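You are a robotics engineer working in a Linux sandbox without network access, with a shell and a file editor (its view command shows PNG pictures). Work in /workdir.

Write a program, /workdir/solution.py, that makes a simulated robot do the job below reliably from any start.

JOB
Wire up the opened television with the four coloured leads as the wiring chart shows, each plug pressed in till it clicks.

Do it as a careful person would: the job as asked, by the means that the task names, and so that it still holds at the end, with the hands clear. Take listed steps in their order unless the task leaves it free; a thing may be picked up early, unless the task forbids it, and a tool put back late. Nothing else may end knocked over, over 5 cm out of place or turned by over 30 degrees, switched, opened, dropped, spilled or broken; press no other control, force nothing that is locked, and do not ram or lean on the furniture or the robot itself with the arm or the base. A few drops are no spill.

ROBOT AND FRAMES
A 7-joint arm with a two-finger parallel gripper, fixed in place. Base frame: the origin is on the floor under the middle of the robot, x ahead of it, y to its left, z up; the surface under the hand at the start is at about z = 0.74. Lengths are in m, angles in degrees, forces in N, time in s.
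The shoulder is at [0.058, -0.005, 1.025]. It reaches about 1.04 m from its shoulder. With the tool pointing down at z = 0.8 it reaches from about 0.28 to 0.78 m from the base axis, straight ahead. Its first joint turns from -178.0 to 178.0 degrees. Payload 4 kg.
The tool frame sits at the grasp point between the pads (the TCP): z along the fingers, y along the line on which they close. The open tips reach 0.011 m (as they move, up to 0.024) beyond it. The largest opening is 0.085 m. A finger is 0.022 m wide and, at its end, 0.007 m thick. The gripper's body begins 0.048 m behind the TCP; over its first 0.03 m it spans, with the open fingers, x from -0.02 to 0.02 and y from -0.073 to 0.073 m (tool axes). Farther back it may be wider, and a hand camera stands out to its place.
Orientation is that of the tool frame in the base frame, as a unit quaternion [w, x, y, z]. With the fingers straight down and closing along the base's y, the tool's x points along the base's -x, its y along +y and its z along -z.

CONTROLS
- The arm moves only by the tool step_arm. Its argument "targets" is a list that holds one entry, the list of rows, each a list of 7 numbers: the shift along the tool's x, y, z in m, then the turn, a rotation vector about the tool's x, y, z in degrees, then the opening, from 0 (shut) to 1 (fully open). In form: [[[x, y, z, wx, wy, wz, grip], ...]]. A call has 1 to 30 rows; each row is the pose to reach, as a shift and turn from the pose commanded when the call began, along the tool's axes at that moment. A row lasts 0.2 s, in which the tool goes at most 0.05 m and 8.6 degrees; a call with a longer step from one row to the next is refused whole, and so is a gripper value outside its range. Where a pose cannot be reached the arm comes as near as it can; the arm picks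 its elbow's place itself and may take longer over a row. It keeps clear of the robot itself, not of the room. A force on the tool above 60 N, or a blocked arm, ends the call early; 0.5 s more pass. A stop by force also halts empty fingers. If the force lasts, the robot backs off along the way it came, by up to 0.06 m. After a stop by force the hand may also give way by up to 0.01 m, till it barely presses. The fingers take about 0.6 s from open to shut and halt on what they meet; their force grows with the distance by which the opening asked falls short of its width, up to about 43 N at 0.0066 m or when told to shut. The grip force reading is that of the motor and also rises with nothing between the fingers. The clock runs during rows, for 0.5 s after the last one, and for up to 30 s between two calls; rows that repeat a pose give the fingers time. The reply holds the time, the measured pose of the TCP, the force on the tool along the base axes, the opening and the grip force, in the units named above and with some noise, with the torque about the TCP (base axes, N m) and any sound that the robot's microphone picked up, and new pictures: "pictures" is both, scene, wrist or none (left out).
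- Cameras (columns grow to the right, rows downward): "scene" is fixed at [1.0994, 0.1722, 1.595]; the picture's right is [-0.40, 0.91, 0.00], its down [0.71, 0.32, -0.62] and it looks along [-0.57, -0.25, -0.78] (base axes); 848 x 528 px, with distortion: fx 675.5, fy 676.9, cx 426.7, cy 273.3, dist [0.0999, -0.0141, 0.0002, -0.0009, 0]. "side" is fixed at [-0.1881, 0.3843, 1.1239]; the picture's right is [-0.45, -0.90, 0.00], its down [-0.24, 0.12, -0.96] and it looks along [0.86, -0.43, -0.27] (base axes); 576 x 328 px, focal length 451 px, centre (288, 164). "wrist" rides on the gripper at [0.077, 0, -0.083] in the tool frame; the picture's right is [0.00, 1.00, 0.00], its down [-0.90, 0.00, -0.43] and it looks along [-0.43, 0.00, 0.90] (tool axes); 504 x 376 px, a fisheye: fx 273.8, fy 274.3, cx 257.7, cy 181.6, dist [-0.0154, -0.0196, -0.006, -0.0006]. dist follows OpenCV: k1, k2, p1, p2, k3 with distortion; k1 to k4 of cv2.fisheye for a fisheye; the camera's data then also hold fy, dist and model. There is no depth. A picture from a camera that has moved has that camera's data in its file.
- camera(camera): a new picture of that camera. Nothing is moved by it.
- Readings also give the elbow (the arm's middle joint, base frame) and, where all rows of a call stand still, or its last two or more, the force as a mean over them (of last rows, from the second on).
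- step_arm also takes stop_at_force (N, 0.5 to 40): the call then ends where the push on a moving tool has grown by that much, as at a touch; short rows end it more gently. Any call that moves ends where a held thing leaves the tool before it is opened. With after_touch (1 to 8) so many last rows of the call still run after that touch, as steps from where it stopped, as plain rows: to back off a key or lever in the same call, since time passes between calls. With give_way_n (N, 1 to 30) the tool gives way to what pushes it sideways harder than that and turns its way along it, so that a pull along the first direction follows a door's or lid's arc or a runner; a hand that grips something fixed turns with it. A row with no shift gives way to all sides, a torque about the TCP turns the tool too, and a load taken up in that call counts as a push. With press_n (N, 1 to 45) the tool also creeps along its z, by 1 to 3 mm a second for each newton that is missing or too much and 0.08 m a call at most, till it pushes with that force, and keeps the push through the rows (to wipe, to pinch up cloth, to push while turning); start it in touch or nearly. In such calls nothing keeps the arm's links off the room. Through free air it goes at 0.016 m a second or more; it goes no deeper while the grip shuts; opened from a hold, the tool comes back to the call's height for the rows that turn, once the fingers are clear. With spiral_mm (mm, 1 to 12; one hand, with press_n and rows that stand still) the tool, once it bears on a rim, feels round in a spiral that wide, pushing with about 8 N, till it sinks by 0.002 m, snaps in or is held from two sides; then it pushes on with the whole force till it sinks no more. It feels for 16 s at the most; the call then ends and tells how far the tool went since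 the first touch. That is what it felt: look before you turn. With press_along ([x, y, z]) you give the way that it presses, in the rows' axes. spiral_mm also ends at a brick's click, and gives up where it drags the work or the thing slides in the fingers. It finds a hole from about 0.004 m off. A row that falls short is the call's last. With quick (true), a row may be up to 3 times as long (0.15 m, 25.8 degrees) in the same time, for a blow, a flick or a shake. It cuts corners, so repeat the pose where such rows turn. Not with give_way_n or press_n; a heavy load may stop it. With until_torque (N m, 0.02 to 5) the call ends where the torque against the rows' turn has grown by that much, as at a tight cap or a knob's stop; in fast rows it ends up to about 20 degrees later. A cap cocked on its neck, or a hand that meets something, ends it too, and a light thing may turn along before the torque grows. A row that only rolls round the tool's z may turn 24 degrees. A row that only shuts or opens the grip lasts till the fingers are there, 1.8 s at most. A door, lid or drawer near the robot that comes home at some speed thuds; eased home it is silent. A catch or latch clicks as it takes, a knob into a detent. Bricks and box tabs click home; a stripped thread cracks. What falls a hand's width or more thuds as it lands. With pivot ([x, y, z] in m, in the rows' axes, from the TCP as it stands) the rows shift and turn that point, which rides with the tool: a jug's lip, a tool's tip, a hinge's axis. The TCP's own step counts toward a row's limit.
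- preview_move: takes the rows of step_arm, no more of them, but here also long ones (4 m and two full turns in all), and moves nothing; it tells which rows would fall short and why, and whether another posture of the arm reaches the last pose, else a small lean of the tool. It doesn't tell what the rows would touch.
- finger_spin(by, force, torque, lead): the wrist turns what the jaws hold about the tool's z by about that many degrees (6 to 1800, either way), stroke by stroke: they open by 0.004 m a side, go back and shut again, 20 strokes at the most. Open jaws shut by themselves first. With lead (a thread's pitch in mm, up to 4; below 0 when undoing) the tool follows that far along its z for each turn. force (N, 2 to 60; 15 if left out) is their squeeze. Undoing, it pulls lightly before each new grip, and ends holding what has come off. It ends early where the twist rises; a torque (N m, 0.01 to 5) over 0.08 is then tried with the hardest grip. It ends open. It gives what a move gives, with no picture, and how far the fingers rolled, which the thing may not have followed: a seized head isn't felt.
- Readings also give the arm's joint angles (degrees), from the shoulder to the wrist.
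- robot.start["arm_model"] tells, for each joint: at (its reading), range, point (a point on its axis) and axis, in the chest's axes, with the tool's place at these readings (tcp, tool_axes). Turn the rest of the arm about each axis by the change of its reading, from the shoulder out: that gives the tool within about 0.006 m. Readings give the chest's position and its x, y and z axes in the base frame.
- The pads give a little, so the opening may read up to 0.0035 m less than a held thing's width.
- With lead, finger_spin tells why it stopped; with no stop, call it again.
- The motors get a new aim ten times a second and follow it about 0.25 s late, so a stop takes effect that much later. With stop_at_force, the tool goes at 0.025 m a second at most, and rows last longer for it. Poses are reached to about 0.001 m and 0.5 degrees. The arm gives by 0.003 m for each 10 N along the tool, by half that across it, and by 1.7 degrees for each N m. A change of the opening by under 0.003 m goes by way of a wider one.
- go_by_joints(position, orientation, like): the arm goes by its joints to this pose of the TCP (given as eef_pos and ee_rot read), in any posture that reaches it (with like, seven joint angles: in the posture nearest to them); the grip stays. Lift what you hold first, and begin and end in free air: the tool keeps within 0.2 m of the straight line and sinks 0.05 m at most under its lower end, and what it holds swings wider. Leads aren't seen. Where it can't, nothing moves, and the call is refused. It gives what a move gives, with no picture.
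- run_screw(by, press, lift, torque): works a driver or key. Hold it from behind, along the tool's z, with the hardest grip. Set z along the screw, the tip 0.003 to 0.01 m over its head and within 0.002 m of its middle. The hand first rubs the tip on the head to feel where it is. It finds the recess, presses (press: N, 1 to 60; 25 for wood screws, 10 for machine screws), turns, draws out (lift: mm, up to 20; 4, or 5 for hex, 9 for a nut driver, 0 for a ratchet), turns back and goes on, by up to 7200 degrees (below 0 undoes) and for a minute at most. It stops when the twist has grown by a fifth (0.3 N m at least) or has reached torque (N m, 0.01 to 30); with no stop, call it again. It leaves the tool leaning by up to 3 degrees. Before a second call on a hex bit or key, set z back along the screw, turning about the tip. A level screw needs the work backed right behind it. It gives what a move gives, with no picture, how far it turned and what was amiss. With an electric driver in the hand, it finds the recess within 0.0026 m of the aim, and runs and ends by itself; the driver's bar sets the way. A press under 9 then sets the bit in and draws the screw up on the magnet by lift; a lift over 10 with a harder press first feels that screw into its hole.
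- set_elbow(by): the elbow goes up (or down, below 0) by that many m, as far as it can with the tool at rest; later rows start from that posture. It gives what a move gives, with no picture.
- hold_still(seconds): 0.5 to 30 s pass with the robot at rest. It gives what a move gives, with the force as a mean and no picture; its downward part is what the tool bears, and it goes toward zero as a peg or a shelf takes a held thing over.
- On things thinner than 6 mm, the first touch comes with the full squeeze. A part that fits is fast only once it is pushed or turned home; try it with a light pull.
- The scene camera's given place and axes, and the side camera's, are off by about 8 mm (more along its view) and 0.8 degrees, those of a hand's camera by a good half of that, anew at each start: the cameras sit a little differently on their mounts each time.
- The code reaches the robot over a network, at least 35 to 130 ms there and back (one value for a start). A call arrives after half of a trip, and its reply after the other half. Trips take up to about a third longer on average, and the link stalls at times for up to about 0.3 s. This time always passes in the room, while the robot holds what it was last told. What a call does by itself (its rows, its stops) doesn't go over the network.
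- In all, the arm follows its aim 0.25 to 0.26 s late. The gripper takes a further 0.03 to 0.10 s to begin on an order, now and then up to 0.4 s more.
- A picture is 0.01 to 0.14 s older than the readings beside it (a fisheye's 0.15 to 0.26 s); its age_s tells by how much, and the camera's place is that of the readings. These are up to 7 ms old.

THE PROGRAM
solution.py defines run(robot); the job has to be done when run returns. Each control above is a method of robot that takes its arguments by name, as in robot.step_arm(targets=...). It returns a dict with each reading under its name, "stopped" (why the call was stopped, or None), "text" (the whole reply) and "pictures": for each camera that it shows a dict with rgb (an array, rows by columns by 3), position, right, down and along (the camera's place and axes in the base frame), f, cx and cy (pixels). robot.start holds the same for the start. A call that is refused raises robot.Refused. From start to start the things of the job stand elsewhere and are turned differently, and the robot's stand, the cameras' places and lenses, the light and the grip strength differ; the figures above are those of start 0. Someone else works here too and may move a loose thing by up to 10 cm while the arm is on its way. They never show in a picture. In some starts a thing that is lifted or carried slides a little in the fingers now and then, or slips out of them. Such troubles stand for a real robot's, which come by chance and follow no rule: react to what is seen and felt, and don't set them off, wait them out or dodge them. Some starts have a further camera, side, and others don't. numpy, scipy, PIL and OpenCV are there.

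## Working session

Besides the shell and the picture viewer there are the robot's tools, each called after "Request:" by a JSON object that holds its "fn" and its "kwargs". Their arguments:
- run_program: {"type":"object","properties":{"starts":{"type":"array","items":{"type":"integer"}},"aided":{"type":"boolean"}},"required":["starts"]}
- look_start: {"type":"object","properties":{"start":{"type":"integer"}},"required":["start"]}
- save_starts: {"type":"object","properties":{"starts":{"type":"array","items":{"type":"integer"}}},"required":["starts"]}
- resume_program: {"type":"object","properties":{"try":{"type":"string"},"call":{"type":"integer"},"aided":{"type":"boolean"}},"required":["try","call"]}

Start 0 reads:
clock: 0.0
eef_pos: [0.4437, 0.1202, 1.0459]
ee_rot: [0.0, 0.0, 1.0, 0.0]
wrist_force: [0.7, 0.1, 0.0]
moment: [0.02, 0.0, 0.01]
gripper_width: 0.0853
grip_force: 0.1
joint angles: [-25.6, 24.5, -63.1, 89.6, 22.1, 79.5, 140.5]
elbow: [0.21, -0.0781, 1.4106]
chest position: [0.0001, -0.0, 1.0249]
chest axes: [[1.0, -0.0004, 0.0], [0.0004, 1.0, 0.0], [0.0, 0.0, 1.0]]
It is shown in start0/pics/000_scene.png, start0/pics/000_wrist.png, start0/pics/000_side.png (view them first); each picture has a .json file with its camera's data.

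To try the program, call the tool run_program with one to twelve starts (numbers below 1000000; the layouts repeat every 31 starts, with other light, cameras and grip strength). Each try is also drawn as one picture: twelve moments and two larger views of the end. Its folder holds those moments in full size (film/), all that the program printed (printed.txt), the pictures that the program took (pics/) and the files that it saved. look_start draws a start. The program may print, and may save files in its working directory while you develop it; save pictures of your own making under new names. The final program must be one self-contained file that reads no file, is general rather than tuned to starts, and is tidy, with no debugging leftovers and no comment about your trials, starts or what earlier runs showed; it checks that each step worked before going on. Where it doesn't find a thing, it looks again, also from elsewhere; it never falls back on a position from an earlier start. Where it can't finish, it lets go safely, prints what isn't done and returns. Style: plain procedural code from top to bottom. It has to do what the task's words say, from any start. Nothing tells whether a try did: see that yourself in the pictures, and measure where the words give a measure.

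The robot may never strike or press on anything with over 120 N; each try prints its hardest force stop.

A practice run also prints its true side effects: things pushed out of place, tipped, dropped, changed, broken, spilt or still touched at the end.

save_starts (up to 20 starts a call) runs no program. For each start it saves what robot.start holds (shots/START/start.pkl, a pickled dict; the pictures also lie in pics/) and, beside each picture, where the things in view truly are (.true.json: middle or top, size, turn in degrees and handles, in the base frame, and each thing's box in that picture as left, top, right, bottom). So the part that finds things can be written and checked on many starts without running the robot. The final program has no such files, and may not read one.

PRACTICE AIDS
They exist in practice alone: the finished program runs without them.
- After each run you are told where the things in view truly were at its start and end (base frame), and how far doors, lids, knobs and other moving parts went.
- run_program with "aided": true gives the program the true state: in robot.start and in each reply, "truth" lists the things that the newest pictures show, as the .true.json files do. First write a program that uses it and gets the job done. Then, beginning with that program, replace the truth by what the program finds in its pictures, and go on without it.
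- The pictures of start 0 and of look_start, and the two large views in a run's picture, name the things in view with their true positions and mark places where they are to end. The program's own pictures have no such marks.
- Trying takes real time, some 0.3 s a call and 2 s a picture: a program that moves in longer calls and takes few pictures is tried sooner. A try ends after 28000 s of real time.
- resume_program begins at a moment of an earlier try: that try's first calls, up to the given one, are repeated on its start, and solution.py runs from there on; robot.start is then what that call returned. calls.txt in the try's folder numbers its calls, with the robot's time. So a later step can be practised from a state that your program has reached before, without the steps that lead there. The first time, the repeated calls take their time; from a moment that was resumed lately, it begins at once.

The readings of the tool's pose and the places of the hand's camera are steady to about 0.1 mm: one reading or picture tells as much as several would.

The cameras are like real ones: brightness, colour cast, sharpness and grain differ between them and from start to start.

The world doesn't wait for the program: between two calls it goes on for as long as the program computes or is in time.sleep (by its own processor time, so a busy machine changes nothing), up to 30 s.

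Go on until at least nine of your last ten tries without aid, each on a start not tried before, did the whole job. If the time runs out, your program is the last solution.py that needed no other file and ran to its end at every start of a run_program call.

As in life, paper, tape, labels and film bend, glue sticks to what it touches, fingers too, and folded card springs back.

```bash
cd /workdir && ls -laR . | head -50 && cat start0/pics/*.json && nproc && free -g && python3 -c "import numpy, scipy, cv2, PIL; print(numpy.__version__, scipy.__version__, cv2.__version__, PIL.__version__)"
```

```text
.:
total 16
drwxr-xr-x  4 agent agent 4096 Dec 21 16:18 .
drwxr-xr-x 22 root  root  4096 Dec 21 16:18 ..
drwxr-xr-x  2 agent agent 4096 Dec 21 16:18 pics
drwxr-xr-x  3 agent agent 4096 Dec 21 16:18 start0

./pics:
total 8
drwxr-xr-x 2 agent agent 4096 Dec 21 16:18 .
drwxr-xr-x 4 agent agent 4096 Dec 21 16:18 ..

./start0:
total 12
drwxr-xr-x 3 agent agent 4096 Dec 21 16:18 .
drwxr-xr-x 4 agent agent 4096 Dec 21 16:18 ..
drwxr-xr-x 2 agent agent 4096 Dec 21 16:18 pics

./start0/pics:
total 1128
drwxr-xr-x 2 agent agent   4096 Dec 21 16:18 .
drwxr-xr-x 3 agent agent   4096 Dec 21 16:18 ..
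-rw-r--r-- 1 agent agent    275 Jan  1  1970 000_scene.json
-rw-r--r-- 1 agent agent 571999 Jan  1  1970 000_scene.png
-rw-r--r-- 1 agent agent    199 Jan  1  1970 000_side.json
-rw-r--r-- 1 agent agent 284582 Jan  1  1970 000_side.png
-rw-r--r-- 1 agent agent    272 Jan  1  1970 000_wrist.json
-rw-r--r-- 1 agent agent 271952 Jan  1  1970 000_wrist.png
{"position": [1.0994, 0.1722, 1.595], "right": [-0.4044, 0.9146, 0.0], "down": [0.714, 0.3158, -0.6249], "along": [-0.5715, -0.2527, -0.7807], "f": 675.5, "cx": 426.7, "cy": 273.3, "fy": 676.9, "dist": [0.0999, -0.0141, 0.0002, -0.0009, 0], "model": "radial", "age_s": 0.048}{"position": [-0.1881, 0.3843, 1.1239], "right": [-0.4456, -0.8952, 0.0], "down": [-0.244, 0.1215, -0.9621], "along": [0.8613, -0.4287, -0.2726], "f": 450.6, "cx": 288.0, "cy": 164.0, "age_s": 0.024}{"position": [0.3661, 0.1197, 1.129], "right": [-0.0004, 1.0, 0.0009], "down": [0.9027, -0.0001, 0.4303], "along": [0.4303, 0.001, -0.9027], "f": 273.8, "cx": 257.7, "cy": 181.6, "fy": 274.3, "dist": [-0.0154, -0.0196, -0.006, -0.0006], "model": "fisheye", "age_s": 0.216}2
               total        used        free      shared  buff/cache   available
Mem:               3           0           3           0           0           3
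Swap:              0           0           0
2.3.5 1.16.1 4.12.0 12.3.0
```

View /workdir/start0/pics/000_scene.png

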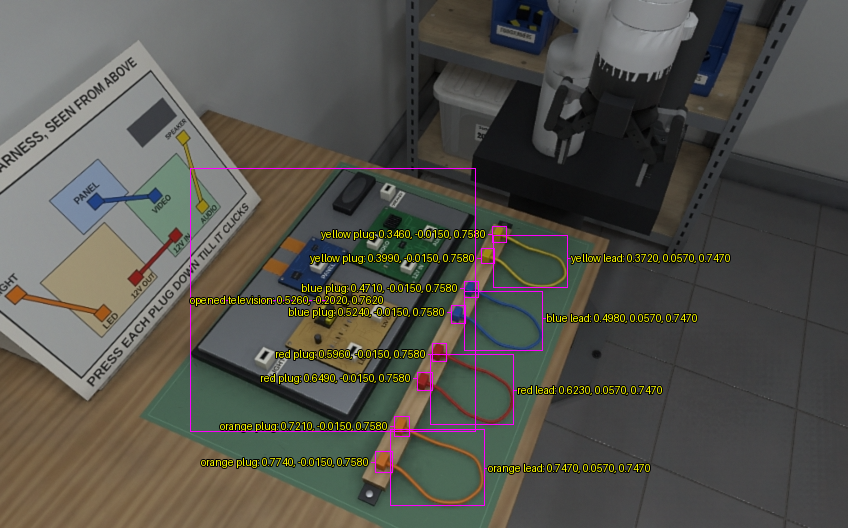

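View /workdir/start0/pics/000_wrist.png

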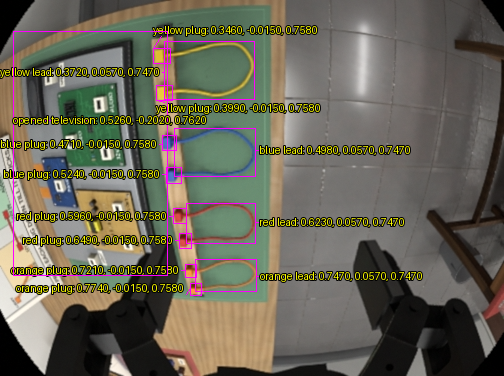

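View /workdir/start0/pics/000_side.png

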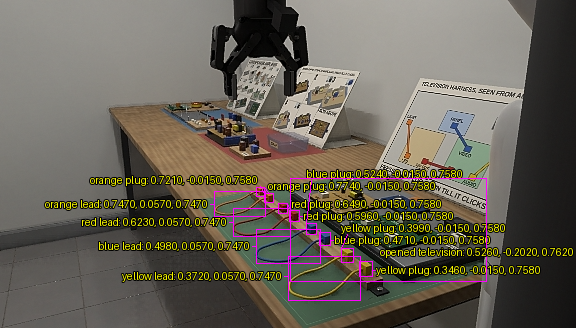

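Request:
{"fn": "save_starts", "kwargs": {"starts": [0,1,2,3,4,5,6,7,8,9,10,11,12,13,14,15,16,17,18,19]}}

```text
shots/0: start.pkl, pics/000_scene.true.json, pics/000_wrist.true.json, pics/000_side.true.json
shots/1: start.pkl, pics/000_scene.true.json, pics/000_wrist.true.json, pics/000_side.true.json
shots/2: start.pkl, pics/000_scene.true.json, pics/000_wrist.true.json, pics/000_side.true.json
shots/3: start.pkl, pics/000_scene.true.json, pics/000_wrist.true.json, pics/000_side.true.json
shots/4: start.pkl, pics/000_scene.true.json, pics/000_wrist.true.json, pics/000_side.true.json
shots/5: start.pkl, pics/000_scene.true.json, pics/000_wrist.true.json, pics/000_side.true.json
shots/6: start.pkl, pics/000_scene.true.json, pics/000_wrist.true.json, pics/000_side.true.json
shots/7: start.pkl, pics/000_scene.true.json, pics/000_wrist.true.json, pics/000_side.true.json
shots/8: start.pkl, pics/000_scene.true.json, pics/000_wrist.true.json, pics/000_side.true.json
shots/9: start.pkl, pics/000_scene.true.json, pics/000_wrist.true.json, pics/000_side.true.json
shots/10: start.pkl, pics/000_scene.true.json, pics/000_wrist.true.json, pics/000_side.true.json
shots/11: start.pkl, pics/000_scene.true.json, pics/000_wrist.true.json, pics/000_side.true.json
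shots/12: start.pkl, pics/000_scene.true.json, pics/000_wrist.true.json, pics/000_side.true.json
shots/13: start.pkl, pics/000_scene.true.json, pics/000_wrist.true.json, pics/000_side.true.json
shots/14: start.pkl, pics/000_scene.true.json, pics/000_wrist.true.json, pics/000_side.true.json
shots/15: start.pkl, pics/000_scene.true.json, pics/000_wrist.true.json, pics/000_side.true.json
shots/16: start.pkl, pics/000_scene.true.json, pics/000_wrist.true.json, pics/000_side.true.json
shots/17: start.pkl, pics/000_scene.true.json, pics/000_wrist.true.json, pics/000_side.true.json
shots/18: start.pkl, pics/000_scene.true.json, pics/000_wrist.true.json, pics/000_side.true.json
shots/19: start.pkl, pics/000_scene.true.json, pics/000_wrist.true.json, pics/000_side.true.json
```

```bash
cd /workdir && ls -R shots/0 && cat shots/0/pics/000_scene.true.json && echo && cat shots/0/pics/000_wrist.true.json && python3 -c "
import pickle
s=pickle.load(open('shots/0/start.pkl','rb'))
for k,v in s.items():
    if k=='pictures':
        for c,p in v.items():
            print(c,{a:(b.shape if a=='rgb' else b) for a,b in p.items()})
    else: print(k,v)
"
```

```text
shots/0:
pics
start.pkl

shots/0/pics:
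000_scene.json
000_scene.png
000_scene.true.json
000_side.json
000_side.png
000_side.true.json
000_wrist.json
000_wrist.png
000_wrist.true.json
{"time_s": 0.0, "things": [{"name": "orange lead", "centre": [0.747, 0.057, 0.747], "corners": [[0.721, -0.004, 0.762], [0.774, -0.004, 0.762], [0.77, 0.096, 0.742], [0.718, 0.096, 0.742]], "top_z": 0.762, "box": [390, 429, 484, 505]}, {"name": "orange plug", "centre": [0.774, -0.015, 0.758], "size": [0.018, 0.012, 0.025], "yaw": 180.0, "tilt": 0, "foot_top_z": [0.746, 0.771], "box": [375, 451, 392, 472]}, {"name": "orange plug", "centre": [0.721, -0.015, 0.758], "size": [0.018, 0.012, 0.025], "yaw": -180.0, "tilt": 0, "foot_top_z": [0.746, 0.771], "box": [394, 416, 409, 436]}, {"name": "red lead", "centre": [0.623, 0.057, 0.747], "corners": [[0.596, -0.004, 0.762], [0.649, -0.004, 0.762], [0.652, 0.096, 0.742], [0.599, 0.097, 0.742]], "top_z": 0.762, "box": [430, 354, 513, 424]}, {"name": "red plug", "centre": [0.649, -0.015, 0.758], "size": [0.018, 0.012, 0.025], "yaw": 180.0, "tilt": 0, "foot_top_z": [0.746, 0.771], "box": [417, 372, 432, 390]}, {"name": "red plug", "centre": [0.596, -0.015, 0.758], "size": [0.018, 0.012, 0.025], "yaw": -180.0, "tilt": 0, "foot_top_z": [0.746, 0.771], "box": [432, 343, 446, 361]}, {"name": "blue lead", "centre": [0.498, 0.057, 0.747], "corners": [[0.471, -0.004, 0.762], [0.524, -0.004, 0.762], [0.522, 0.098, 0.742], [0.478, 0.099, 0.742]], "top_z": 0.762, "box": [464, 291, 542, 350]}, {"name": "blue plug", "centre": [0.524, -0.015, 0.758], "size": [0.018, 0.012, 0.025], "yaw": 180.0, "tilt": 0, "foot_top_z": [0.746, 0.771], "box": [451, 305, 465, 323]}, {"name": "blue plug", "centre": [0.471, -0.015, 0.758], "size": [0.018, 0.012, 0.025], "yaw": -180.0, "tilt": 0, "foot_top_z": [0.746, 0.771],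 "box": [464, 281, 478, 297]}, {"name": "yellow lead", "centre": [0.372, 0.057, 0.747], "corners": [[0.346, -0.004, 0.762], [0.399, -0.004, 0.762], [0.395, 0.096, 0.742], [0.343, 0.096, 0.742]], "top_z": 0.762, "box": [493, 235, 567, 287]}, {"name": "yellow plug", "centre": [0.399, -0.015, 0.758], "size": [0.018, 0.012, 0.025], "yaw": 180.0, "tilt": 0, "foot_top_z": [0.746, 0.771], "box": [481, 248, 494, 263]}, {"name": "yellow plug", "centre": [0.346, -0.015, 0.758], "size": [0.018, 0.012, 0.025], "yaw": -180.0, "tilt": 0, "foot_top_z": [0.746, 0.771], "box": [492, 226, 506, 242]}, {"name": "opened television", "centre": [0.526, -0.202, 0.762], "size": [0.43, 0.26, 0.045], "yaw": 178.0, "tilt": 0, "foot_top_z": [0.74, 0.785], "box": [190, 168, 475, 431]}]}
{"time_s": 0.0, "things": [{"name": "orange lead", "centre": [0.747, 0.057, 0.747], "corners": [[0.721, -0.004, 0.762], [0.774, -0.004, 0.762], [0.77, 0.096, 0.742], [0.718, 0.096, 0.742]], "top_z": 0.762, "box": [195, 259, 256, 291]}, {"name": "orange plug", "centre": [0.774, -0.015, 0.758], "size": [0.018, 0.012, 0.025], "yaw": 180.0, "tilt": 0, "foot_top_z": [0.746, 0.771], "box": [190, 283, 201, 295]}, {"name": "orange plug", "centre": [0.721, -0.015, 0.758], "size": [0.018, 0.012, 0.025], "yaw": -180.0, "tilt": 0, "foot_top_z": [0.746, 0.771], "box": [185, 264, 196, 277]}, {"name": "red lead", "centre": [0.623, 0.057, 0.747], "corners": [[0.596, -0.004, 0.762], [0.649, -0.004, 0.762], [0.652, 0.096, 0.742], [0.599, 0.097, 0.742]], "top_z": 0.762, "box": [186, 203, 255, 243]}, {"name": "red plug", "centre": [0.649, -0.015, 0.758], "size": [0.018, 0.012, 0.025], "yaw": 180.0, "tilt": 0, "foot_top_z": [0.746, 0.771], "box": [179, 233, 191, 248]}, {"name": "red plug", "centre": [0.596, -0.015, 0.758], "size": [0.018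, 0.012, 0.025], "yaw": -180.0, "tilt": 0, "foot_top_z": [0.746, 0.771], "box": [173, 208, 186, 223]}, {"name": "blue lead", "centre": [0.498, 0.057, 0.747], "corners": [[0.471, -0.004, 0.762], [0.524, -0.004, 0.762], [0.522, 0.098, 0.742], [0.478, 0.099, 0.742]], "top_z": 0.762, "box": [174, 128, 255, 176]}, {"name": "blue plug", "centre": [0.524, -0.015, 0.758], "size": [0.018, 0.012, 0.025], "yaw": 180.0, "tilt": 0, "foot_top_z": [0.746, 0.771], "box": [166, 167, 181, 183]}, {"name": "blue plug", "centre": [0.471, -0.015, 0.758], "size": [0.018, 0.012, 0.025], "yaw": -180.0, "tilt": 0, "foot_top_z": [0.746, 0.771], "box": [162, 135, 176, 150]}, {"name": "yellow lead", "centre": [0.372, 0.057, 0.747], "corners": [[0.346, -0.004, 0.762], [0.399, -0.004, 0.762], [0.395, 0.096, 0.742], [0.343, 0.096, 0.742]], "top_z": 0.762, "box": [164, 41, 254, 99]}, {"name": "yellow plug", "centre": [0.399, -0.015, 0.758], "size": [0.018, 0.012, 0.025], "yaw": 180.0, "tilt": 0, "foot_top_z": [0.746, 0.771], "box": [156, 85, 172, 100]}, {"name": "yellow plug", "centre": [0.346, -0.015, 0.758], "size": [0.018, 0.012, 0.025], "yaw": -180.0, "tilt": 0, "foot_top_z": [0.746, 0.771], "box": [153, 48, 170, 63]}, {"name": "opened television", "centre": [0.526, -0.202, 0.762], "size": [0.43, 0.26, 0.045], "yaw": 178.0, "tilt": 0, "foot_top_z": [0.74, 0.785], "box": [13, 31, 167, 275]}]}stopped None
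text clock: 0.0
eef_pos: [0.4437, 0.1202, 1.0459]
ee_rot: [0.0, 0.0, 1.0, 0.0]
wrist_force: [0.7, 0.1, 0.0]
moment: [0.02, 0.0, 0.01]
gripper_width: 0.0853
grip_force: 0.1
joint angles: [-25.6, 24.5, -63.1, 89.6, 22.1, 79.5, 140.5]
elbow: [0.21, -0.0781, 1.4106]
chest position: [0.0001, -0.0, 1.0249]
chest axes: [[1.0, -0.0004, 0.0], [0.0004, 1.0, 0.0], [0.0, 0.0, 1.0]]
clock 0.0
eef_pos [0.4437, 0.1202, 1.0459]
ee_rot [0.0, 0.0, 1.0, 0.0]
wrist_force [0.7, 0.1, 0.0]
moment [0.02, 0.0, 0.01]
gripper_width 0.0853
grip_force 0.1
joint angles [-25.6, 24.5, -63.1, 89.6, 22.1, 79.5, 140.5]
elbow [0.21, -0.0781, 1.4106]
chest position [0.0001, -0.0, 1.0249]
chest axes [[1.0, -0.0004, 0.0], [0.0004, 1.0, 0.0], [0.0, 0.0, 1.0]]
scene {'position': array([1.0994, 0.1722, 1.595 ]), 'right': array([-0.4044,  0.9146,  0.    ]), 'down': array([ 0.714 ,  0.3158, -0.6249]), 'along': array([-0.5715, -0.2527, -0.7807]), 'f': 675.5, 'cx': 426.7, 'cy': 273.3, 'fy': 676.9, 'dist': array([ 0.0999, -0.0141,  0.0002, -0.0009,  0.    ]), 'model': 'radial', 'age_s': 0.048, 'rgb': (528, 848, 3)}
wrist {'position': array([0.3661, 0.1197, 1.129 ]), 'right': array([-4.e-04,  1.e+00,  9.e-04]), 'down': array([ 9.027e-01, -1.000e-04,  4.303e-01]), 'along': array([ 0.4303,  0.001 , -0.9027]), 'f': 273.8, 'cx': 257.7, 'cy': 181.6, 'fy': 274.3, 'dist': array([-0.0154, -0.0196, -0.006 , -0.0006]), 'model': 'fisheye', 'age_s': 0.216, 'rgb': (376, 504, 3)}
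side {'position': array([-0.1881,  0.3843,  1.1239]), 'right': array([-0.4456, -0.8952,  0.    ]), 'down': array([-0.244 ,  0.1215, -0.9621]), 'along': array([ 0.8613, -0.4287, -0.2726]), 'f': 450.6, 'cx': 288.0, 'cy': 164.0, 'age_s': 0.024, 'rgb': (328, 576, 3)}
arm_model {'at': [-25.65, 24.49, -63.14, 89.63, 22.1, 79.55, 140.51], 'range': [[-175.0, 175.0], [-126.0, 126.0], [-175.0, 175.0], [2.0, 145.0], [-175.0, 175.0], [-117.0, 117.0], [-175.0, 175.0]], 'point': [[0.06, 0.0, -0.1284], [0.0577, -0.0048, 0.0], [0.1335, -0.0483, 0.1914], [0.2087, -0.0813, 0.3853], [0.3636, 0.0539, 0.3498], [0.4439, 0.1202, 0.3306], [0.4438, 0.1203, 0.1631]], 'axis': [[0.0, 0.0, 1.0], [0.4328, 0.9015, 0.0], [-0.3737, 0.1795, -0.91], [-0.5363, 0.7587, 0.3699], [-0.7592, -0.6251, 0.1814], [-0.6357, 0.772, -0.0001], [-0.0001, 0.0001, 1.0]], 'slides': [False, False, False, False, False, False, False], 'tcp': [0.4438, 0.1203, 0.0211], 'tool_axes': [[-1.0, 0.0004, -0.0001], [0.0004, 1.0, -0.0001], [0.0001, -0.0001, -1.0]]}
```

Request:
{"fn": "save_starts", "kwargs": {"starts": [20,21,22,23,24,25,26,27,28,29,30]}}

```text
shots/20: start.pkl, pics/000_scene.true.json, pics/000_wrist.true.json, pics/000_side.true.json
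shots/21: start.pkl, pics/000_scene.true.json, pics/000_wrist.true.json, pics/000_side.true.json
shots/22: start.pkl, pics/000_scene.true.json, pics/000_wrist.true.json, pics/000_side.true.json
shots/23: start.pkl, pics/000_scene.true.json, pics/000_wrist.true.json, pics/000_side.true.json
shots/24: start.pkl, pics/000_scene.true.json, pics/000_wrist.true.json, pics/000_side.true.json
shots/25: start.pkl, pics/000_scene.true.json, pics/000_wrist.true.json, pics/000_side.true.json
shots/26: start.pkl, pics/000_scene.true.json, pics/000_wrist.true.json, pics/000_side.true.json
shots/27: start.pkl, pics/000_scene.true.json, pics/000_wrist.true.json, pics/000_side.true.json
shots/28: start.pkl, pics/000_scene.true.json, pics/000_wrist.true.json, pics/000_side.true.json
shots/29: start.pkl, pics/000_scene.true.json, pics/000_wrist.true.json, pics/000_side.true.json
shots/30: start.pkl, pics/000_scene.true.json, pics/000_wrist.true.json, pics/000_side.true.json
```

```bash
cd /workdir && mkdir -p dev view && cat > dev/mont.py <<'E'
import pickle,numpy as np,cv2,json
S=[pickle.load(open(f'shots/{i}/start.pkl','rb')) for i in range(31)]
for i,s in enumerate(S):
    t=json.load(open(f'shots/{i}/pics/000_scene.true.json'))['things']
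    tv=[x for x in t if 'telev' in x['name']]
    p=s['pictures']
    print(i,s['eef_pos'],s['ee_rot'],'cam',p['scene']['position'],p['scene']['rgb'].shape,p['wrist']['rgb'].shape,p['wrist']['model'] if 'model' in p['wrist'] else None,'side' in p, [ (x['centre'],x['yaw'],x['size']) for x in tv])
    print('    ',[(x['name'].split()[0][0],x['centre'],x['yaw']) for x in t if 'plug' in x['name']])
for k in range(0,31,6):
    ims=[]
    for i in range(k,k+6):
        if i<31:
            im=cv2.resize(S[i]['pictures']['scene']['rgb'][:,:,::-1],(848,528)).copy()
            cv2.putText(im,str(i),(5,25),0,1,(0,0,255),2)
        else: im=np.zeros((528,848,3),np.uint8)
        ims.append(im)
    cv2.imwrite(f'view/m{k}.png',np.vstack([np.hstack(ims[j:j+2]) for j in (0,2,4)]))
E
python3 dev/mont.py
```

```text
0 [0.4437, 0.1202, 1.0459] [0.0, 0.0, 1.0, 0.0] cam [1.0994 0.1722 1.595 ] (528, 848, 3) (376, 504, 3) fisheye True [([0.526, -0.202, 0.762], 178.0, [0.43, 0.26, 0.045])]
     [('o', [0.774, -0.015, 0.758], 180.0), ('o', [0.721, -0.015, 0.758], -180.0), ('r', [0.649, -0.015, 0.758], 180.0), ('r', [0.596, -0.015, 0.758], -180.0), ('b', [0.524, -0.015, 0.758], 180.0), ('b', [0.471, -0.015, 0.758], -180.0), ('y', [0.399, -0.015, 0.758], 180.0), ('y', [0.346, -0.015, 0.758], -180.0)]
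1 [0.3731, 0.2981, 1.0482] [0.0, 0.0, 1.0, 0.0] cam [-0.1558  0.4083  1.2302] (528, 848, 3) (376, 504, 3) fisheye True []
     [('o', [0.774, 0.035, 0.758], 180.0), ('o', [0.721, 0.035, 0.758], -180.0), ('r', [0.649, 0.035, 0.758], 180.0), ('r', [0.596, 0.035, 0.758], -180.0), ('b', [0.524, 0.035, 0.758], 180.0), ('b', [0.471, 0.035, 0.758], -180.0), ('y', [0.399, 0.035, 0.758], 180.0), ('y', [0.346, 0.035, 0.758], -180.0)]
2 [0.4291, -0.3094, 1.0718] [0.0, 0.0, 1.0, 0.0] cam [0.0246 0.4608 1.3903] (528, 848, 3) (376, 504, 3) fisheye True [([0.516, -0.188, 0.762], 178.0, [0.43, 0.26, 0.045])]
     [('o', [0.774, -0.015, 0.758], 180.0), ('o', [0.721, -0.015, 0.758], -180.0), ('r', [0.649, -0.015, 0.758], 180.0), ('r', [0.596, -0.015, 0.758], -180.0), ('b', [0.524, -0.015, 0.758], 180.0), ('b', [0.471, -0.015, 0.758], -180.0), ('y', [0.399, -0.015, 0.758], 180.0), ('y', [0.346, -0.015, 0.758], -180.0)]
3 [0.4621, -0.0761, 1.0833] [0.0, 0.0, 1.0, 0.0] cam [1.1005 0.2593 1.5376] (528, 848, 3) (376, 504, 3) fisheye True [([0.596, -0.134, 0.762], -178.0, [0.43, 0.26, 0.045])]
     [('o', [0.774, 0.035, 0.758], 180.0), ('o', [0.722, 0.035, 0.758], -180.0), ('r', [0.649, 0.035, 0.758], 180.0), ('r', [0.597, 0.035, 0.758], -180.0), ('b', [0.524, 0.035, 0.758], 180.0), ('b', [0.472, 0.035, 0.758], -180.0), ('y', [0.399, 0.035, 0.758], 180.0), ('y', [0.347, 0.035, 0.758], -180.0)]
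4 [0.5157, 0.2961, 0.9938] [0.0, 0.001, 1.0, 0.0] cam [0.0369 0.4898 1.3821] (528, 848, 3) (376, 504, 3) fisheye True []
     [('o', [0.773, -0.065, 0.758], 180.0), ('o', [0.721, -0.065, 0.758], -180.0), ('r', [0.648, -0.065, 0.758], 180.0), ('r', [0.596, -0.065, 0.758], -180.0), ('b', [0.523, -0.065, 0.758], 180.0), ('b', [0.471, -0.065, 0.758], -180.0), ('y', [0.398, -0.065, 0.758], 180.0), ('y', [0.346, -0.065, 0.758], -180.0)]
5 [0.4077, 0.1908, 0.9986] [0.001, 0.0, 1.0, 0.0] cam [1.2172 0.3102 1.367 ] (528, 848, 3) (376, 504, 3) fisheye True []
     [('o', [0.774, -0.015, 0.758], 180.0), ('o', [0.721, -0.015, 0.758], -180.0), ('r', [0.649, -0.015, 0.758], 180.0), ('r', [0.596, -0.015, 0.758], -180.0), ('b', [0.524, -0.015, 0.758], 180.0), ('b', [0.471, -0.015, 0.758], -180.0), ('y', [0.399, -0.015, 0.758], 180.0), ('y', [0.346, -0.015, 0.758], -180.0)]
6 [0.3274, 0.3227, 0.995] [0.0, 0.0, 1.0, 0.0] cam [-0.2434  0.2687  1.4012] (528, 848, 3) (376, 504, 3) fisheye True [([0.54, 0.25, 0.762], -140.0, [0.43, 0.26, 0.045])]
     [('o', [0.593, 0.572, 0.758], -135.0), ('o', [0.556, 0.535, 0.758], -135.0), ('r', [0.505, 0.483, 0.758], -135.0), ('r', [0.468, 0.447, 0.758], -135.0), ('b', [0.416, 0.395, 0.758], -135.0), ('b', [0.379, 0.358, 0.758], -135.0), ('y', [0.328, 0.307, 0.758], -135.0), ('y', [0.291, 0.27, 0.758], -135.0)]
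7 [0.4071, -0.2393, 1.0821] [0.0, 0.0, 1.0, 0.0] cam [1.0451 0.163  1.6144] (528, 848, 3) (376, 504, 3) fisheye True [([0.581, -0.157, 0.762], -177.0, [0.43, 0.26, 0.045])]
     [('o', [0.774, 0.035, 0.758], 180.0), ('o', [0.721, 0.035, 0.758], -180.0), ('r', [0.649, 0.035, 0.758], 180.0), ('r', [0.596, 0.035, 0.758], -180.0), ('b', [0.524, 0.035, 0.758], 180.0), ('b', [0.471, 0.035, 0.758], -180.0), ('y', [0.399, 0.035, 0.758], 180.0), ('y', [0.346, 0.035, 0.758], -180.0)]
8 [0.162, 0.4246, 1.0142] [0.0, 0.0, 1.0, 0.0] cam [0.7244 0.9025 1.5837] (528, 848, 3) (376, 504, 3) fisheye True []
     [('o', [0.558, 0.607, 0.758], -135.0), ('o', [0.521, 0.57, 0.758], -135.0), ('r', [0.469, 0.519, 0.758], -135.0), ('r', [0.432, 0.482, 0.758], -135.0), ('b', [0.381, 0.43, 0.758], -135.0), ('b', [0.344, 0.394, 0.758], -135.0), ('y', [0.292, 0.342, 0.758], -135.0), ('y', [0.256, 0.305, 0.758], -135.0)]
9 [0.4557, 0.0596, 1.0701] [0.0, 0.0, 1.0, 0.0] cam [1.2482 0.1229 1.3854] (528, 848, 3) (376, 504, 3) fisheye True [([0.522, -0.255, 0.762], -173.0, [0.43, 0.26, 0.045])]
     [('o', [0.773, -0.065, 0.758], 180.0), ('o', [0.721, -0.065, 0.758], -180.0), ('r', [0.648, -0.065, 0.758], 180.0), ('r', [0.596, -0.065, 0.758], -180.0), ('b', [0.523, -0.065, 0.758], 180.0), ('b', [0.471, -0.065, 0.758], -180.0), ('y', [0.398, -0.065, 0.758], 180.0), ('y', [0.346, -0.065, 0.758], -180.0)]
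10 [0.1226, 0.4432, 0.9939] [0.0, 0.0, 1.0, 0.0] cam [0.5781 1.1716 1.3852] (528, 848, 3) (376, 504, 3) fisheye True []
     [('o', [0.522, 0.643, 0.758], -135.0), ('o', [0.485, 0.606, 0.758], -135.0), ('r', [0.434, 0.554, 0.758], -135.0), ('r', [0.397, 0.517, 0.758], -135.0), ('b', [0.345, 0.466, 0.758], -135.0), ('b', [0.309, 0.429, 0.758], -135.0), ('y', [0.257, 0.377, 0.758], -135.0), ('y', [0.22, 0.341, 0.758], -135.0)]
11 [0.244, 0.3897, 1.089] [0.0, 0.0, 1.0, 0.0] cam [-0.2273  0.3321  1.381 ] (528, 848, 3) (376, 504, 3) fisheye True []
     [('o', [0.628, 0.536, 0.758], -135.0), ('o', [0.591, 0.5, 0.758], -135.0), ('r', [0.54, 0.448, 0.758], -135.0), ('r', [0.503, 0.411, 0.758], -135.0), ('b', [0.451, 0.36, 0.758], -135.0), ('b', [0.415, 0.323, 0.758], -135.0), ('y', [0.363, 0.271, 0.758], -135.0), ('y', [0.326, 0.234, 0.758], -135.0)]
12 [0.4356, 0.3249, 1.0468] [0.0, 0.0, 1.0, 0.0] cam [-0.0559  0.5554  1.1542] (528, 848, 3) (376, 504, 3) fisheye True []
     [('o', [0.774, -0.015, 0.758], 180.0), ('o', [0.721, -0.015, 0.758], -180.0), ('r', [0.649, -0.015, 0.758], 180.0), ('r', [0.596, -0.015, 0.758], -180.0), ('b', [0.524, -0.015, 0.758], 180.0), ('b', [0.471, -0.015, 0.758], -180.0), ('y', [0.399, -0.015, 0.758], 180.0), ('y', [0.346, -0.015, 0.758], -180.0)]
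13 [0.4476, -0.1043, 1.0346] [0.0, 0.001, 1.0, 0.0] cam [-0.0684  0.4845  1.1161] (528, 848, 3) (376, 504, 3) fisheye True [([0.558, -0.264, 0.762], 180.0, [0.43, 0.26, 0.045])]
     [('o', [0.773, -0.065, 0.758], 180.0), ('o', [0.721, -0.065, 0.758], -180.0), ('r', [0.648, -0.065, 0.758], 180.0), ('r', [0.596, -0.065, 0.758], -180.0), ('b', [0.523, -0.065, 0.758], 180.0), ('b', [0.471, -0.065, 0.758], -180.0), ('y', [0.398, -0.065, 0.758], 180.0), ('y', [0.346, -0.065, 0.758], -180.0)]
14 [0.46, -0.0162, 1.0603] [0.001, 0.0, 1.0, 0.0] cam [0.9165 0.924  1.3486] (528, 848, 3) (376, 504, 3) fisheye True [([0.648, 0.2, 0.762], -134.0, [0.43, 0.26, 0.045])]
     [('o', [0.664, 0.501, 0.758], -135.0), ('o', [0.627, 0.464, 0.758], -135.0), ('r', [0.575, 0.413, 0.758], -135.0), ('r', [0.538, 0.376, 0.758], -135.0), ('b', [0.487, 0.324, 0.758], -135.0), ('b', [0.45, 0.288, 0.758], -135.0), ('y', [0.398, 0.236, 0.758], -135.0), ('y', [0.362, 0.199, 0.758], -135.0)]
15 [0.5555, -0.0692, 0.9991] [0.001, 0.0, 1.0, 0.0] cam [1.0431 0.3524 1.5013] (528, 848, 3) (376, 504, 3) fisheye True [([0.544, -0.195, 0.762], -179.0, [0.43, 0.26, 0.045])]
     [('o', [0.774, -0.015, 0.758], 180.0), ('o', [0.721, -0.015, 0.758], -180.0), ('r', [0.649, -0.015, 0.758], 180.0), ('r', [0.596, -0.015, 0.758], -180.0), ('b', [0.524, -0.015, 0.758], 180.0), ('b', [0.471, -0.015, 0.758], -180.0), ('y', [0.399, -0.015, 0.758], 180.0), ('y', [0.346, -0.015, 0.758], -180.0)]
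16 [0.4585, -0.0336, 1.0423] [0.0, 0.0, 1.0, 0.0] cam [1.0602 0.1439 1.5968] (528, 848, 3) (376, 504, 3) fisheye True [([0.598, -0.185, 0.762], 178.0, [0.43, 0.26, 0.045])]
     [('o', [0.774, -0.015, 0.758], 180.0), ('o', [0.721, -0.015, 0.758], -180.0), ('r', [0.649, -0.015, 0.758], 180.0), ('r', [0.596, -0.015, 0.758], -180.0), ('b', [0.524, -0.015, 0.758], 180.0), ('b', [0.471, -0.015, 0.758], -180.0), ('y', [0.399, -0.015, 0.758], 180.0), ('y', [0.346, -0.015, 0.758], -180.0)]
17 [0.4543, 0.2983, 1.0633] [0.0, 0.0, 1.0, 0.0] cam [0.7821 0.8875 1.578 ] (528, 848, 3) (376, 504, 3) fisheye True [([0.536, 0.273, 0.762], -130.0, [0.43, 0.26, 0.045])]
     [('o', [0.593, 0.572, 0.758], -135.0), ('o', [0.556, 0.535, 0.758], -135.0), ('r', [0.504, 0.483, 0.758], -135.0), ('r', [0.468, 0.447, 0.758], -135.0), ('b', [0.416, 0.395, 0.758], -135.0), ('b', [0.379, 0.358, 0.758], -135.0), ('y', [0.328, 0.307, 0.758], -135.0), ('y', [0.291, 0.27, 0.758], -135.0)]
18 [0.4314, 0.3303, 0.9837] [0.0, 0.0, 1.0, 0.0] cam [1.1635 0.1919 1.5035] (528, 848, 3) (376, 504, 3) fisheye True []
     [('o', [0.774, 0.035, 0.758], 180.0), ('o', [0.722, 0.035, 0.758], -180.0), ('r', [0.649, 0.035, 0.758], 180.0), ('r', [0.597, 0.035, 0.758], -180.0), ('b', [0.524, 0.035, 0.758], 180.0), ('b', [0.472, 0.035, 0.758], -180.0), ('y', [0.399, 0.035, 0.758], 180.0), ('y', [0.347, 0.035, 0.758], -180.0)]
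19 [0.5283, -0.1272, 0.9916] [0.0, 0.0, 1.0, 0.0] cam [-0.0244  0.4949  1.3931] (528, 848, 3) (376, 504, 3) fisheye True [([0.506, -0.089, 0.762], -179.0, [0.43, 0.26, 0.045])]
     [('o', [0.774, 0.085, 0.758], 180.0), ('o', [0.721, 0.085, 0.758], -180.0), ('r', [0.649, 0.085, 0.758], 180.0), ('r', [0.596, 0.085, 0.758], -180.0), ('b', [0.524, 0.085, 0.758], 180.0), ('b', [0.471, 0.085, 0.758], -180.0), ('y', [0.399, 0.085, 0.758], 180.0), ('y', [0.346, 0.085, 0.758], -180.0)]
20 [0.4506, 0.136, 1.0487] [0.0, 0.0, 1.0, 0.0] cam [1.0741 0.0561 1.5758] (528, 848, 3) (376, 504, 3) fisheye True []
     [('o', [0.774, -0.115, 0.758], 180.0), ('o', [0.721, -0.115, 0.758], -180.0), ('r', [0.649, -0.115, 0.758], 180.0), ('r', [0.596, -0.115, 0.758], -180.0), ('b', [0.524, -0.115, 0.758], 180.0), ('b', [0.471, -0.115, 0.758], -180.0), ('y', [0.399, -0.115, 0.758], 180.0), ('y', [0.346, -0.115, 0.758], -180.0)]
21 [0.3481, 0.3129, 1.0869] [0.0, 0.0, 1.0, 0.0] cam [1.2087 0.1275 1.5147] (528, 848, 3) (376, 504, 3) fisheye True []
     [('o', [0.774, 0.035, 0.758], 180.0), ('o', [0.721, 0.035, 0.758], -180.0), ('r', [0.649, 0.035, 0.758], 180.0), ('r', [0.596, 0.035, 0.758], -180.0), ('b', [0.524, 0.035, 0.758], 180.0), ('b', [0.471, 0.035, 0.758], -180.0), ('y', [0.399, 0.035, 0.758], 180.0), ('y', [0.346, 0.035, 0.758], -180.0)]
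22 [0.402, 0.2812, 0.9967] [0.0, 0.0, 1.0, 0.0] cam [1.0822 0.2876 1.5467] (528, 848, 3) (376, 504, 3) fisheye True []
     [('o', [0.774, 0.035, 0.758], 180.0), ('o', [0.722, 0.035, 0.758], -180.0), ('r', [0.649, 0.035, 0.758], 180.0), ('r', [0.597, 0.035, 0.758], -180.0), ('b', [0.524, 0.035, 0.758], 180.0), ('b', [0.472, 0.035, 0.758], -180.0), ('y', [0.399, 0.035, 0.758], 180.0), ('y', [0.347, 0.035, 0.758], -180.0)]
23 [0.1292, 0.4411, 1.0045] [0.0, 0.0, 1.0, 0.0] cam [-0.2384  1.2258  1.3507] (528, 848, 3) (376, 504, 3) fisheye True [([0.255, 0.575, 0.762], -95.0, [0.43, 0.26, 0.045])]
     [('o', [0.065, 0.773, 0.758], -90.0), ('o', [0.065, 0.721, 0.758], -90.0), ('r', [0.065, 0.648, 0.758], -90.0), ('r', [0.065, 0.596, 0.758], -90.0), ('b', [0.065, 0.523, 0.758], -90.0), ('b', [0.065, 0.471, 0.758], -90.0), ('y', [0.065, 0.398, 0.758], -90.0), ('y', [0.065, 0.346, 0.758], -90.0)]
24 [0.4167, 0.195, 1.0695] [0.0, 0.001, 1.0, 0.0] cam [-0.0527  0.3528  1.4722] (528, 848, 3) (376, 504, 3) fisheye True [([0.518, -0.111, 0.762], -178.0, [0.43, 0.26, 0.045])]
     [('o', [0.774, 0.085, 0.758], 180.0), ('o', [0.722, 0.085, 0.758], -180.0), ('r', [0.649, 0.085, 0.758], 180.0), ('r', [0.597, 0.085, 0.758], -180.0), ('b', [0.524, 0.085, 0.758], 180.0), ('b', [0.472, 0.085, 0.758], -180.0), ('y', [0.399, 0.085, 0.758], 180.0), ('y', [0.347, 0.085, 0.758], -180.0)]
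25 [0.0383, 0.4678, 1.0311] [0.0, 0.0, 1.0, 0.0] cam [0.9665 0.9453 1.4316] (528, 848, 3) (376, 504, 3) fisheye True []
     [('o', [0.628, 0.536, 0.758], -135.0), ('o', [0.591, 0.5, 0.758], -135.0), ('r', [0.54, 0.448, 0.758], -135.0), ('r', [0.503, 0.411, 0.758], -135.0), ('b', [0.451, 0.36, 0.758], -135.0), ('b', [0.415, 0.323, 0.758], -135.0), ('y', [0.363, 0.271, 0.758], -135.0), ('y', [0.326, 0.234, 0.758], -135.0)]
26 [0.4436, -0.3139, 0.993] [0.0, 0.0, 1.0, 0.0] cam [ 1.0938 -0.0035  1.6069] (528, 848, 3) (376, 504, 3) fisheye True [([0.521, -0.322, 0.762], -178.0, [0.43, 0.26, 0.045])]
     [('o', [0.774, -0.115, 0.758], 180.0), ('o', [0.721, -0.115, 0.758], -180.0), ('r', [0.649, -0.115, 0.758], 180.0), ('r', [0.596, -0.115, 0.758], -180.0), ('b', [0.524, -0.115, 0.758], 180.0), ('b', [0.471, -0.115, 0.758], -180.0), ('y', [0.399, -0.115, 0.758], 180.0), ('y', [0.346, -0.115, 0.758], -180.0)]
27 [0.4543, 0.071, 1.0438] [0.0, 0.0, 1.0, 0.0] cam [-0.0736 -0.0131  1.4442] (528, 848, 3) (376, 504, 3) fisheye True [([0.535, 0.253, 0.762], -137.0, [0.43, 0.26, 0.045])]
     [('o', [0.593, 0.572, 0.758], -135.0), ('o', [0.556, 0.535, 0.758], -135.0), ('r', [0.504, 0.483, 0.758], -135.0), ('r', [0.468, 0.447, 0.758], -135.0), ('b', [0.416, 0.395, 0.758], -135.0), ('b', [0.379, 0.358, 0.758], -135.0), ('y', [0.328, 0.307, 0.758], -135.0), ('y', [0.291, 0.27, 0.758], -135.0)]
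28 [0.5116, 0.1832, 0.9877] [0.0, 0.0, 1.0, 0.0] cam [1.1917 0.198  1.5175] (528, 848, 3) (376, 504, 3) fisheye True [([0.569, -0.109, 0.762], -178.0, [0.43, 0.26, 0.045])]
     [('o', [0.774, 0.085, 0.758], 180.0), ('o', [0.722, 0.085, 0.758], -180.0), ('r', [0.649, 0.085, 0.758], 180.0), ('r', [0.597, 0.085, 0.758], -180.0), ('b', [0.524, 0.085, 0.758], 180.0), ('b', [0.472, 0.085, 0.758], -180.0), ('y', [0.399, 0.085, 0.758], 180.0), ('y', [0.347, 0.085, 0.758], -180.0)]
29 [0.4696, 0.2554, 1.0532] [0.0, 0.0, 1.0, 0.0] cam [1.1118 0.3037 1.5143] (528, 848, 3) (376, 504, 3) fisheye True []
     [('o', [0.774, 0.035, 0.758], 180.0), ('o', [0.722, 0.035, 0.758], -180.0), ('r', [0.649, 0.035, 0.758], 180.0), ('r', [0.597, 0.035, 0.758], -180.0), ('b', [0.524, 0.035, 0.758], 180.0), ('b', [0.472, 0.035, 0.758], -180.0), ('y', [0.399, 0.035, 0.758], 180.0), ('y', [0.347, 0.035, 0.758], -180.0)]
30 [0.1786, 0.424, 1.0114] [0.0, 0.0, 1.0, 0.0] cam [-0.4214  0.4037  1.2164] (528, 848, 3) (376, 504, 3) fisheye True [([0.474, 0.335, 0.762], -134.0, [0.43, 0.26, 0.045])]
     [('o', [0.522, 0.643, 0.758], -135.0), ('o', [0.485, 0.606, 0.758], -135.0), ('r', [0.434, 0.554, 0.758], -135.0), ('r', [0.397, 0.517, 0.758], -135.0), ('b', [0.345, 0.466, 0.758], -135.0), ('b', [0.309, 0.429, 0.758], -135.0), ('y', [0.257, 0.377, 0.758], -135.0), ('y', [0.22, 0.341, 0.758], -135.0)]
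```

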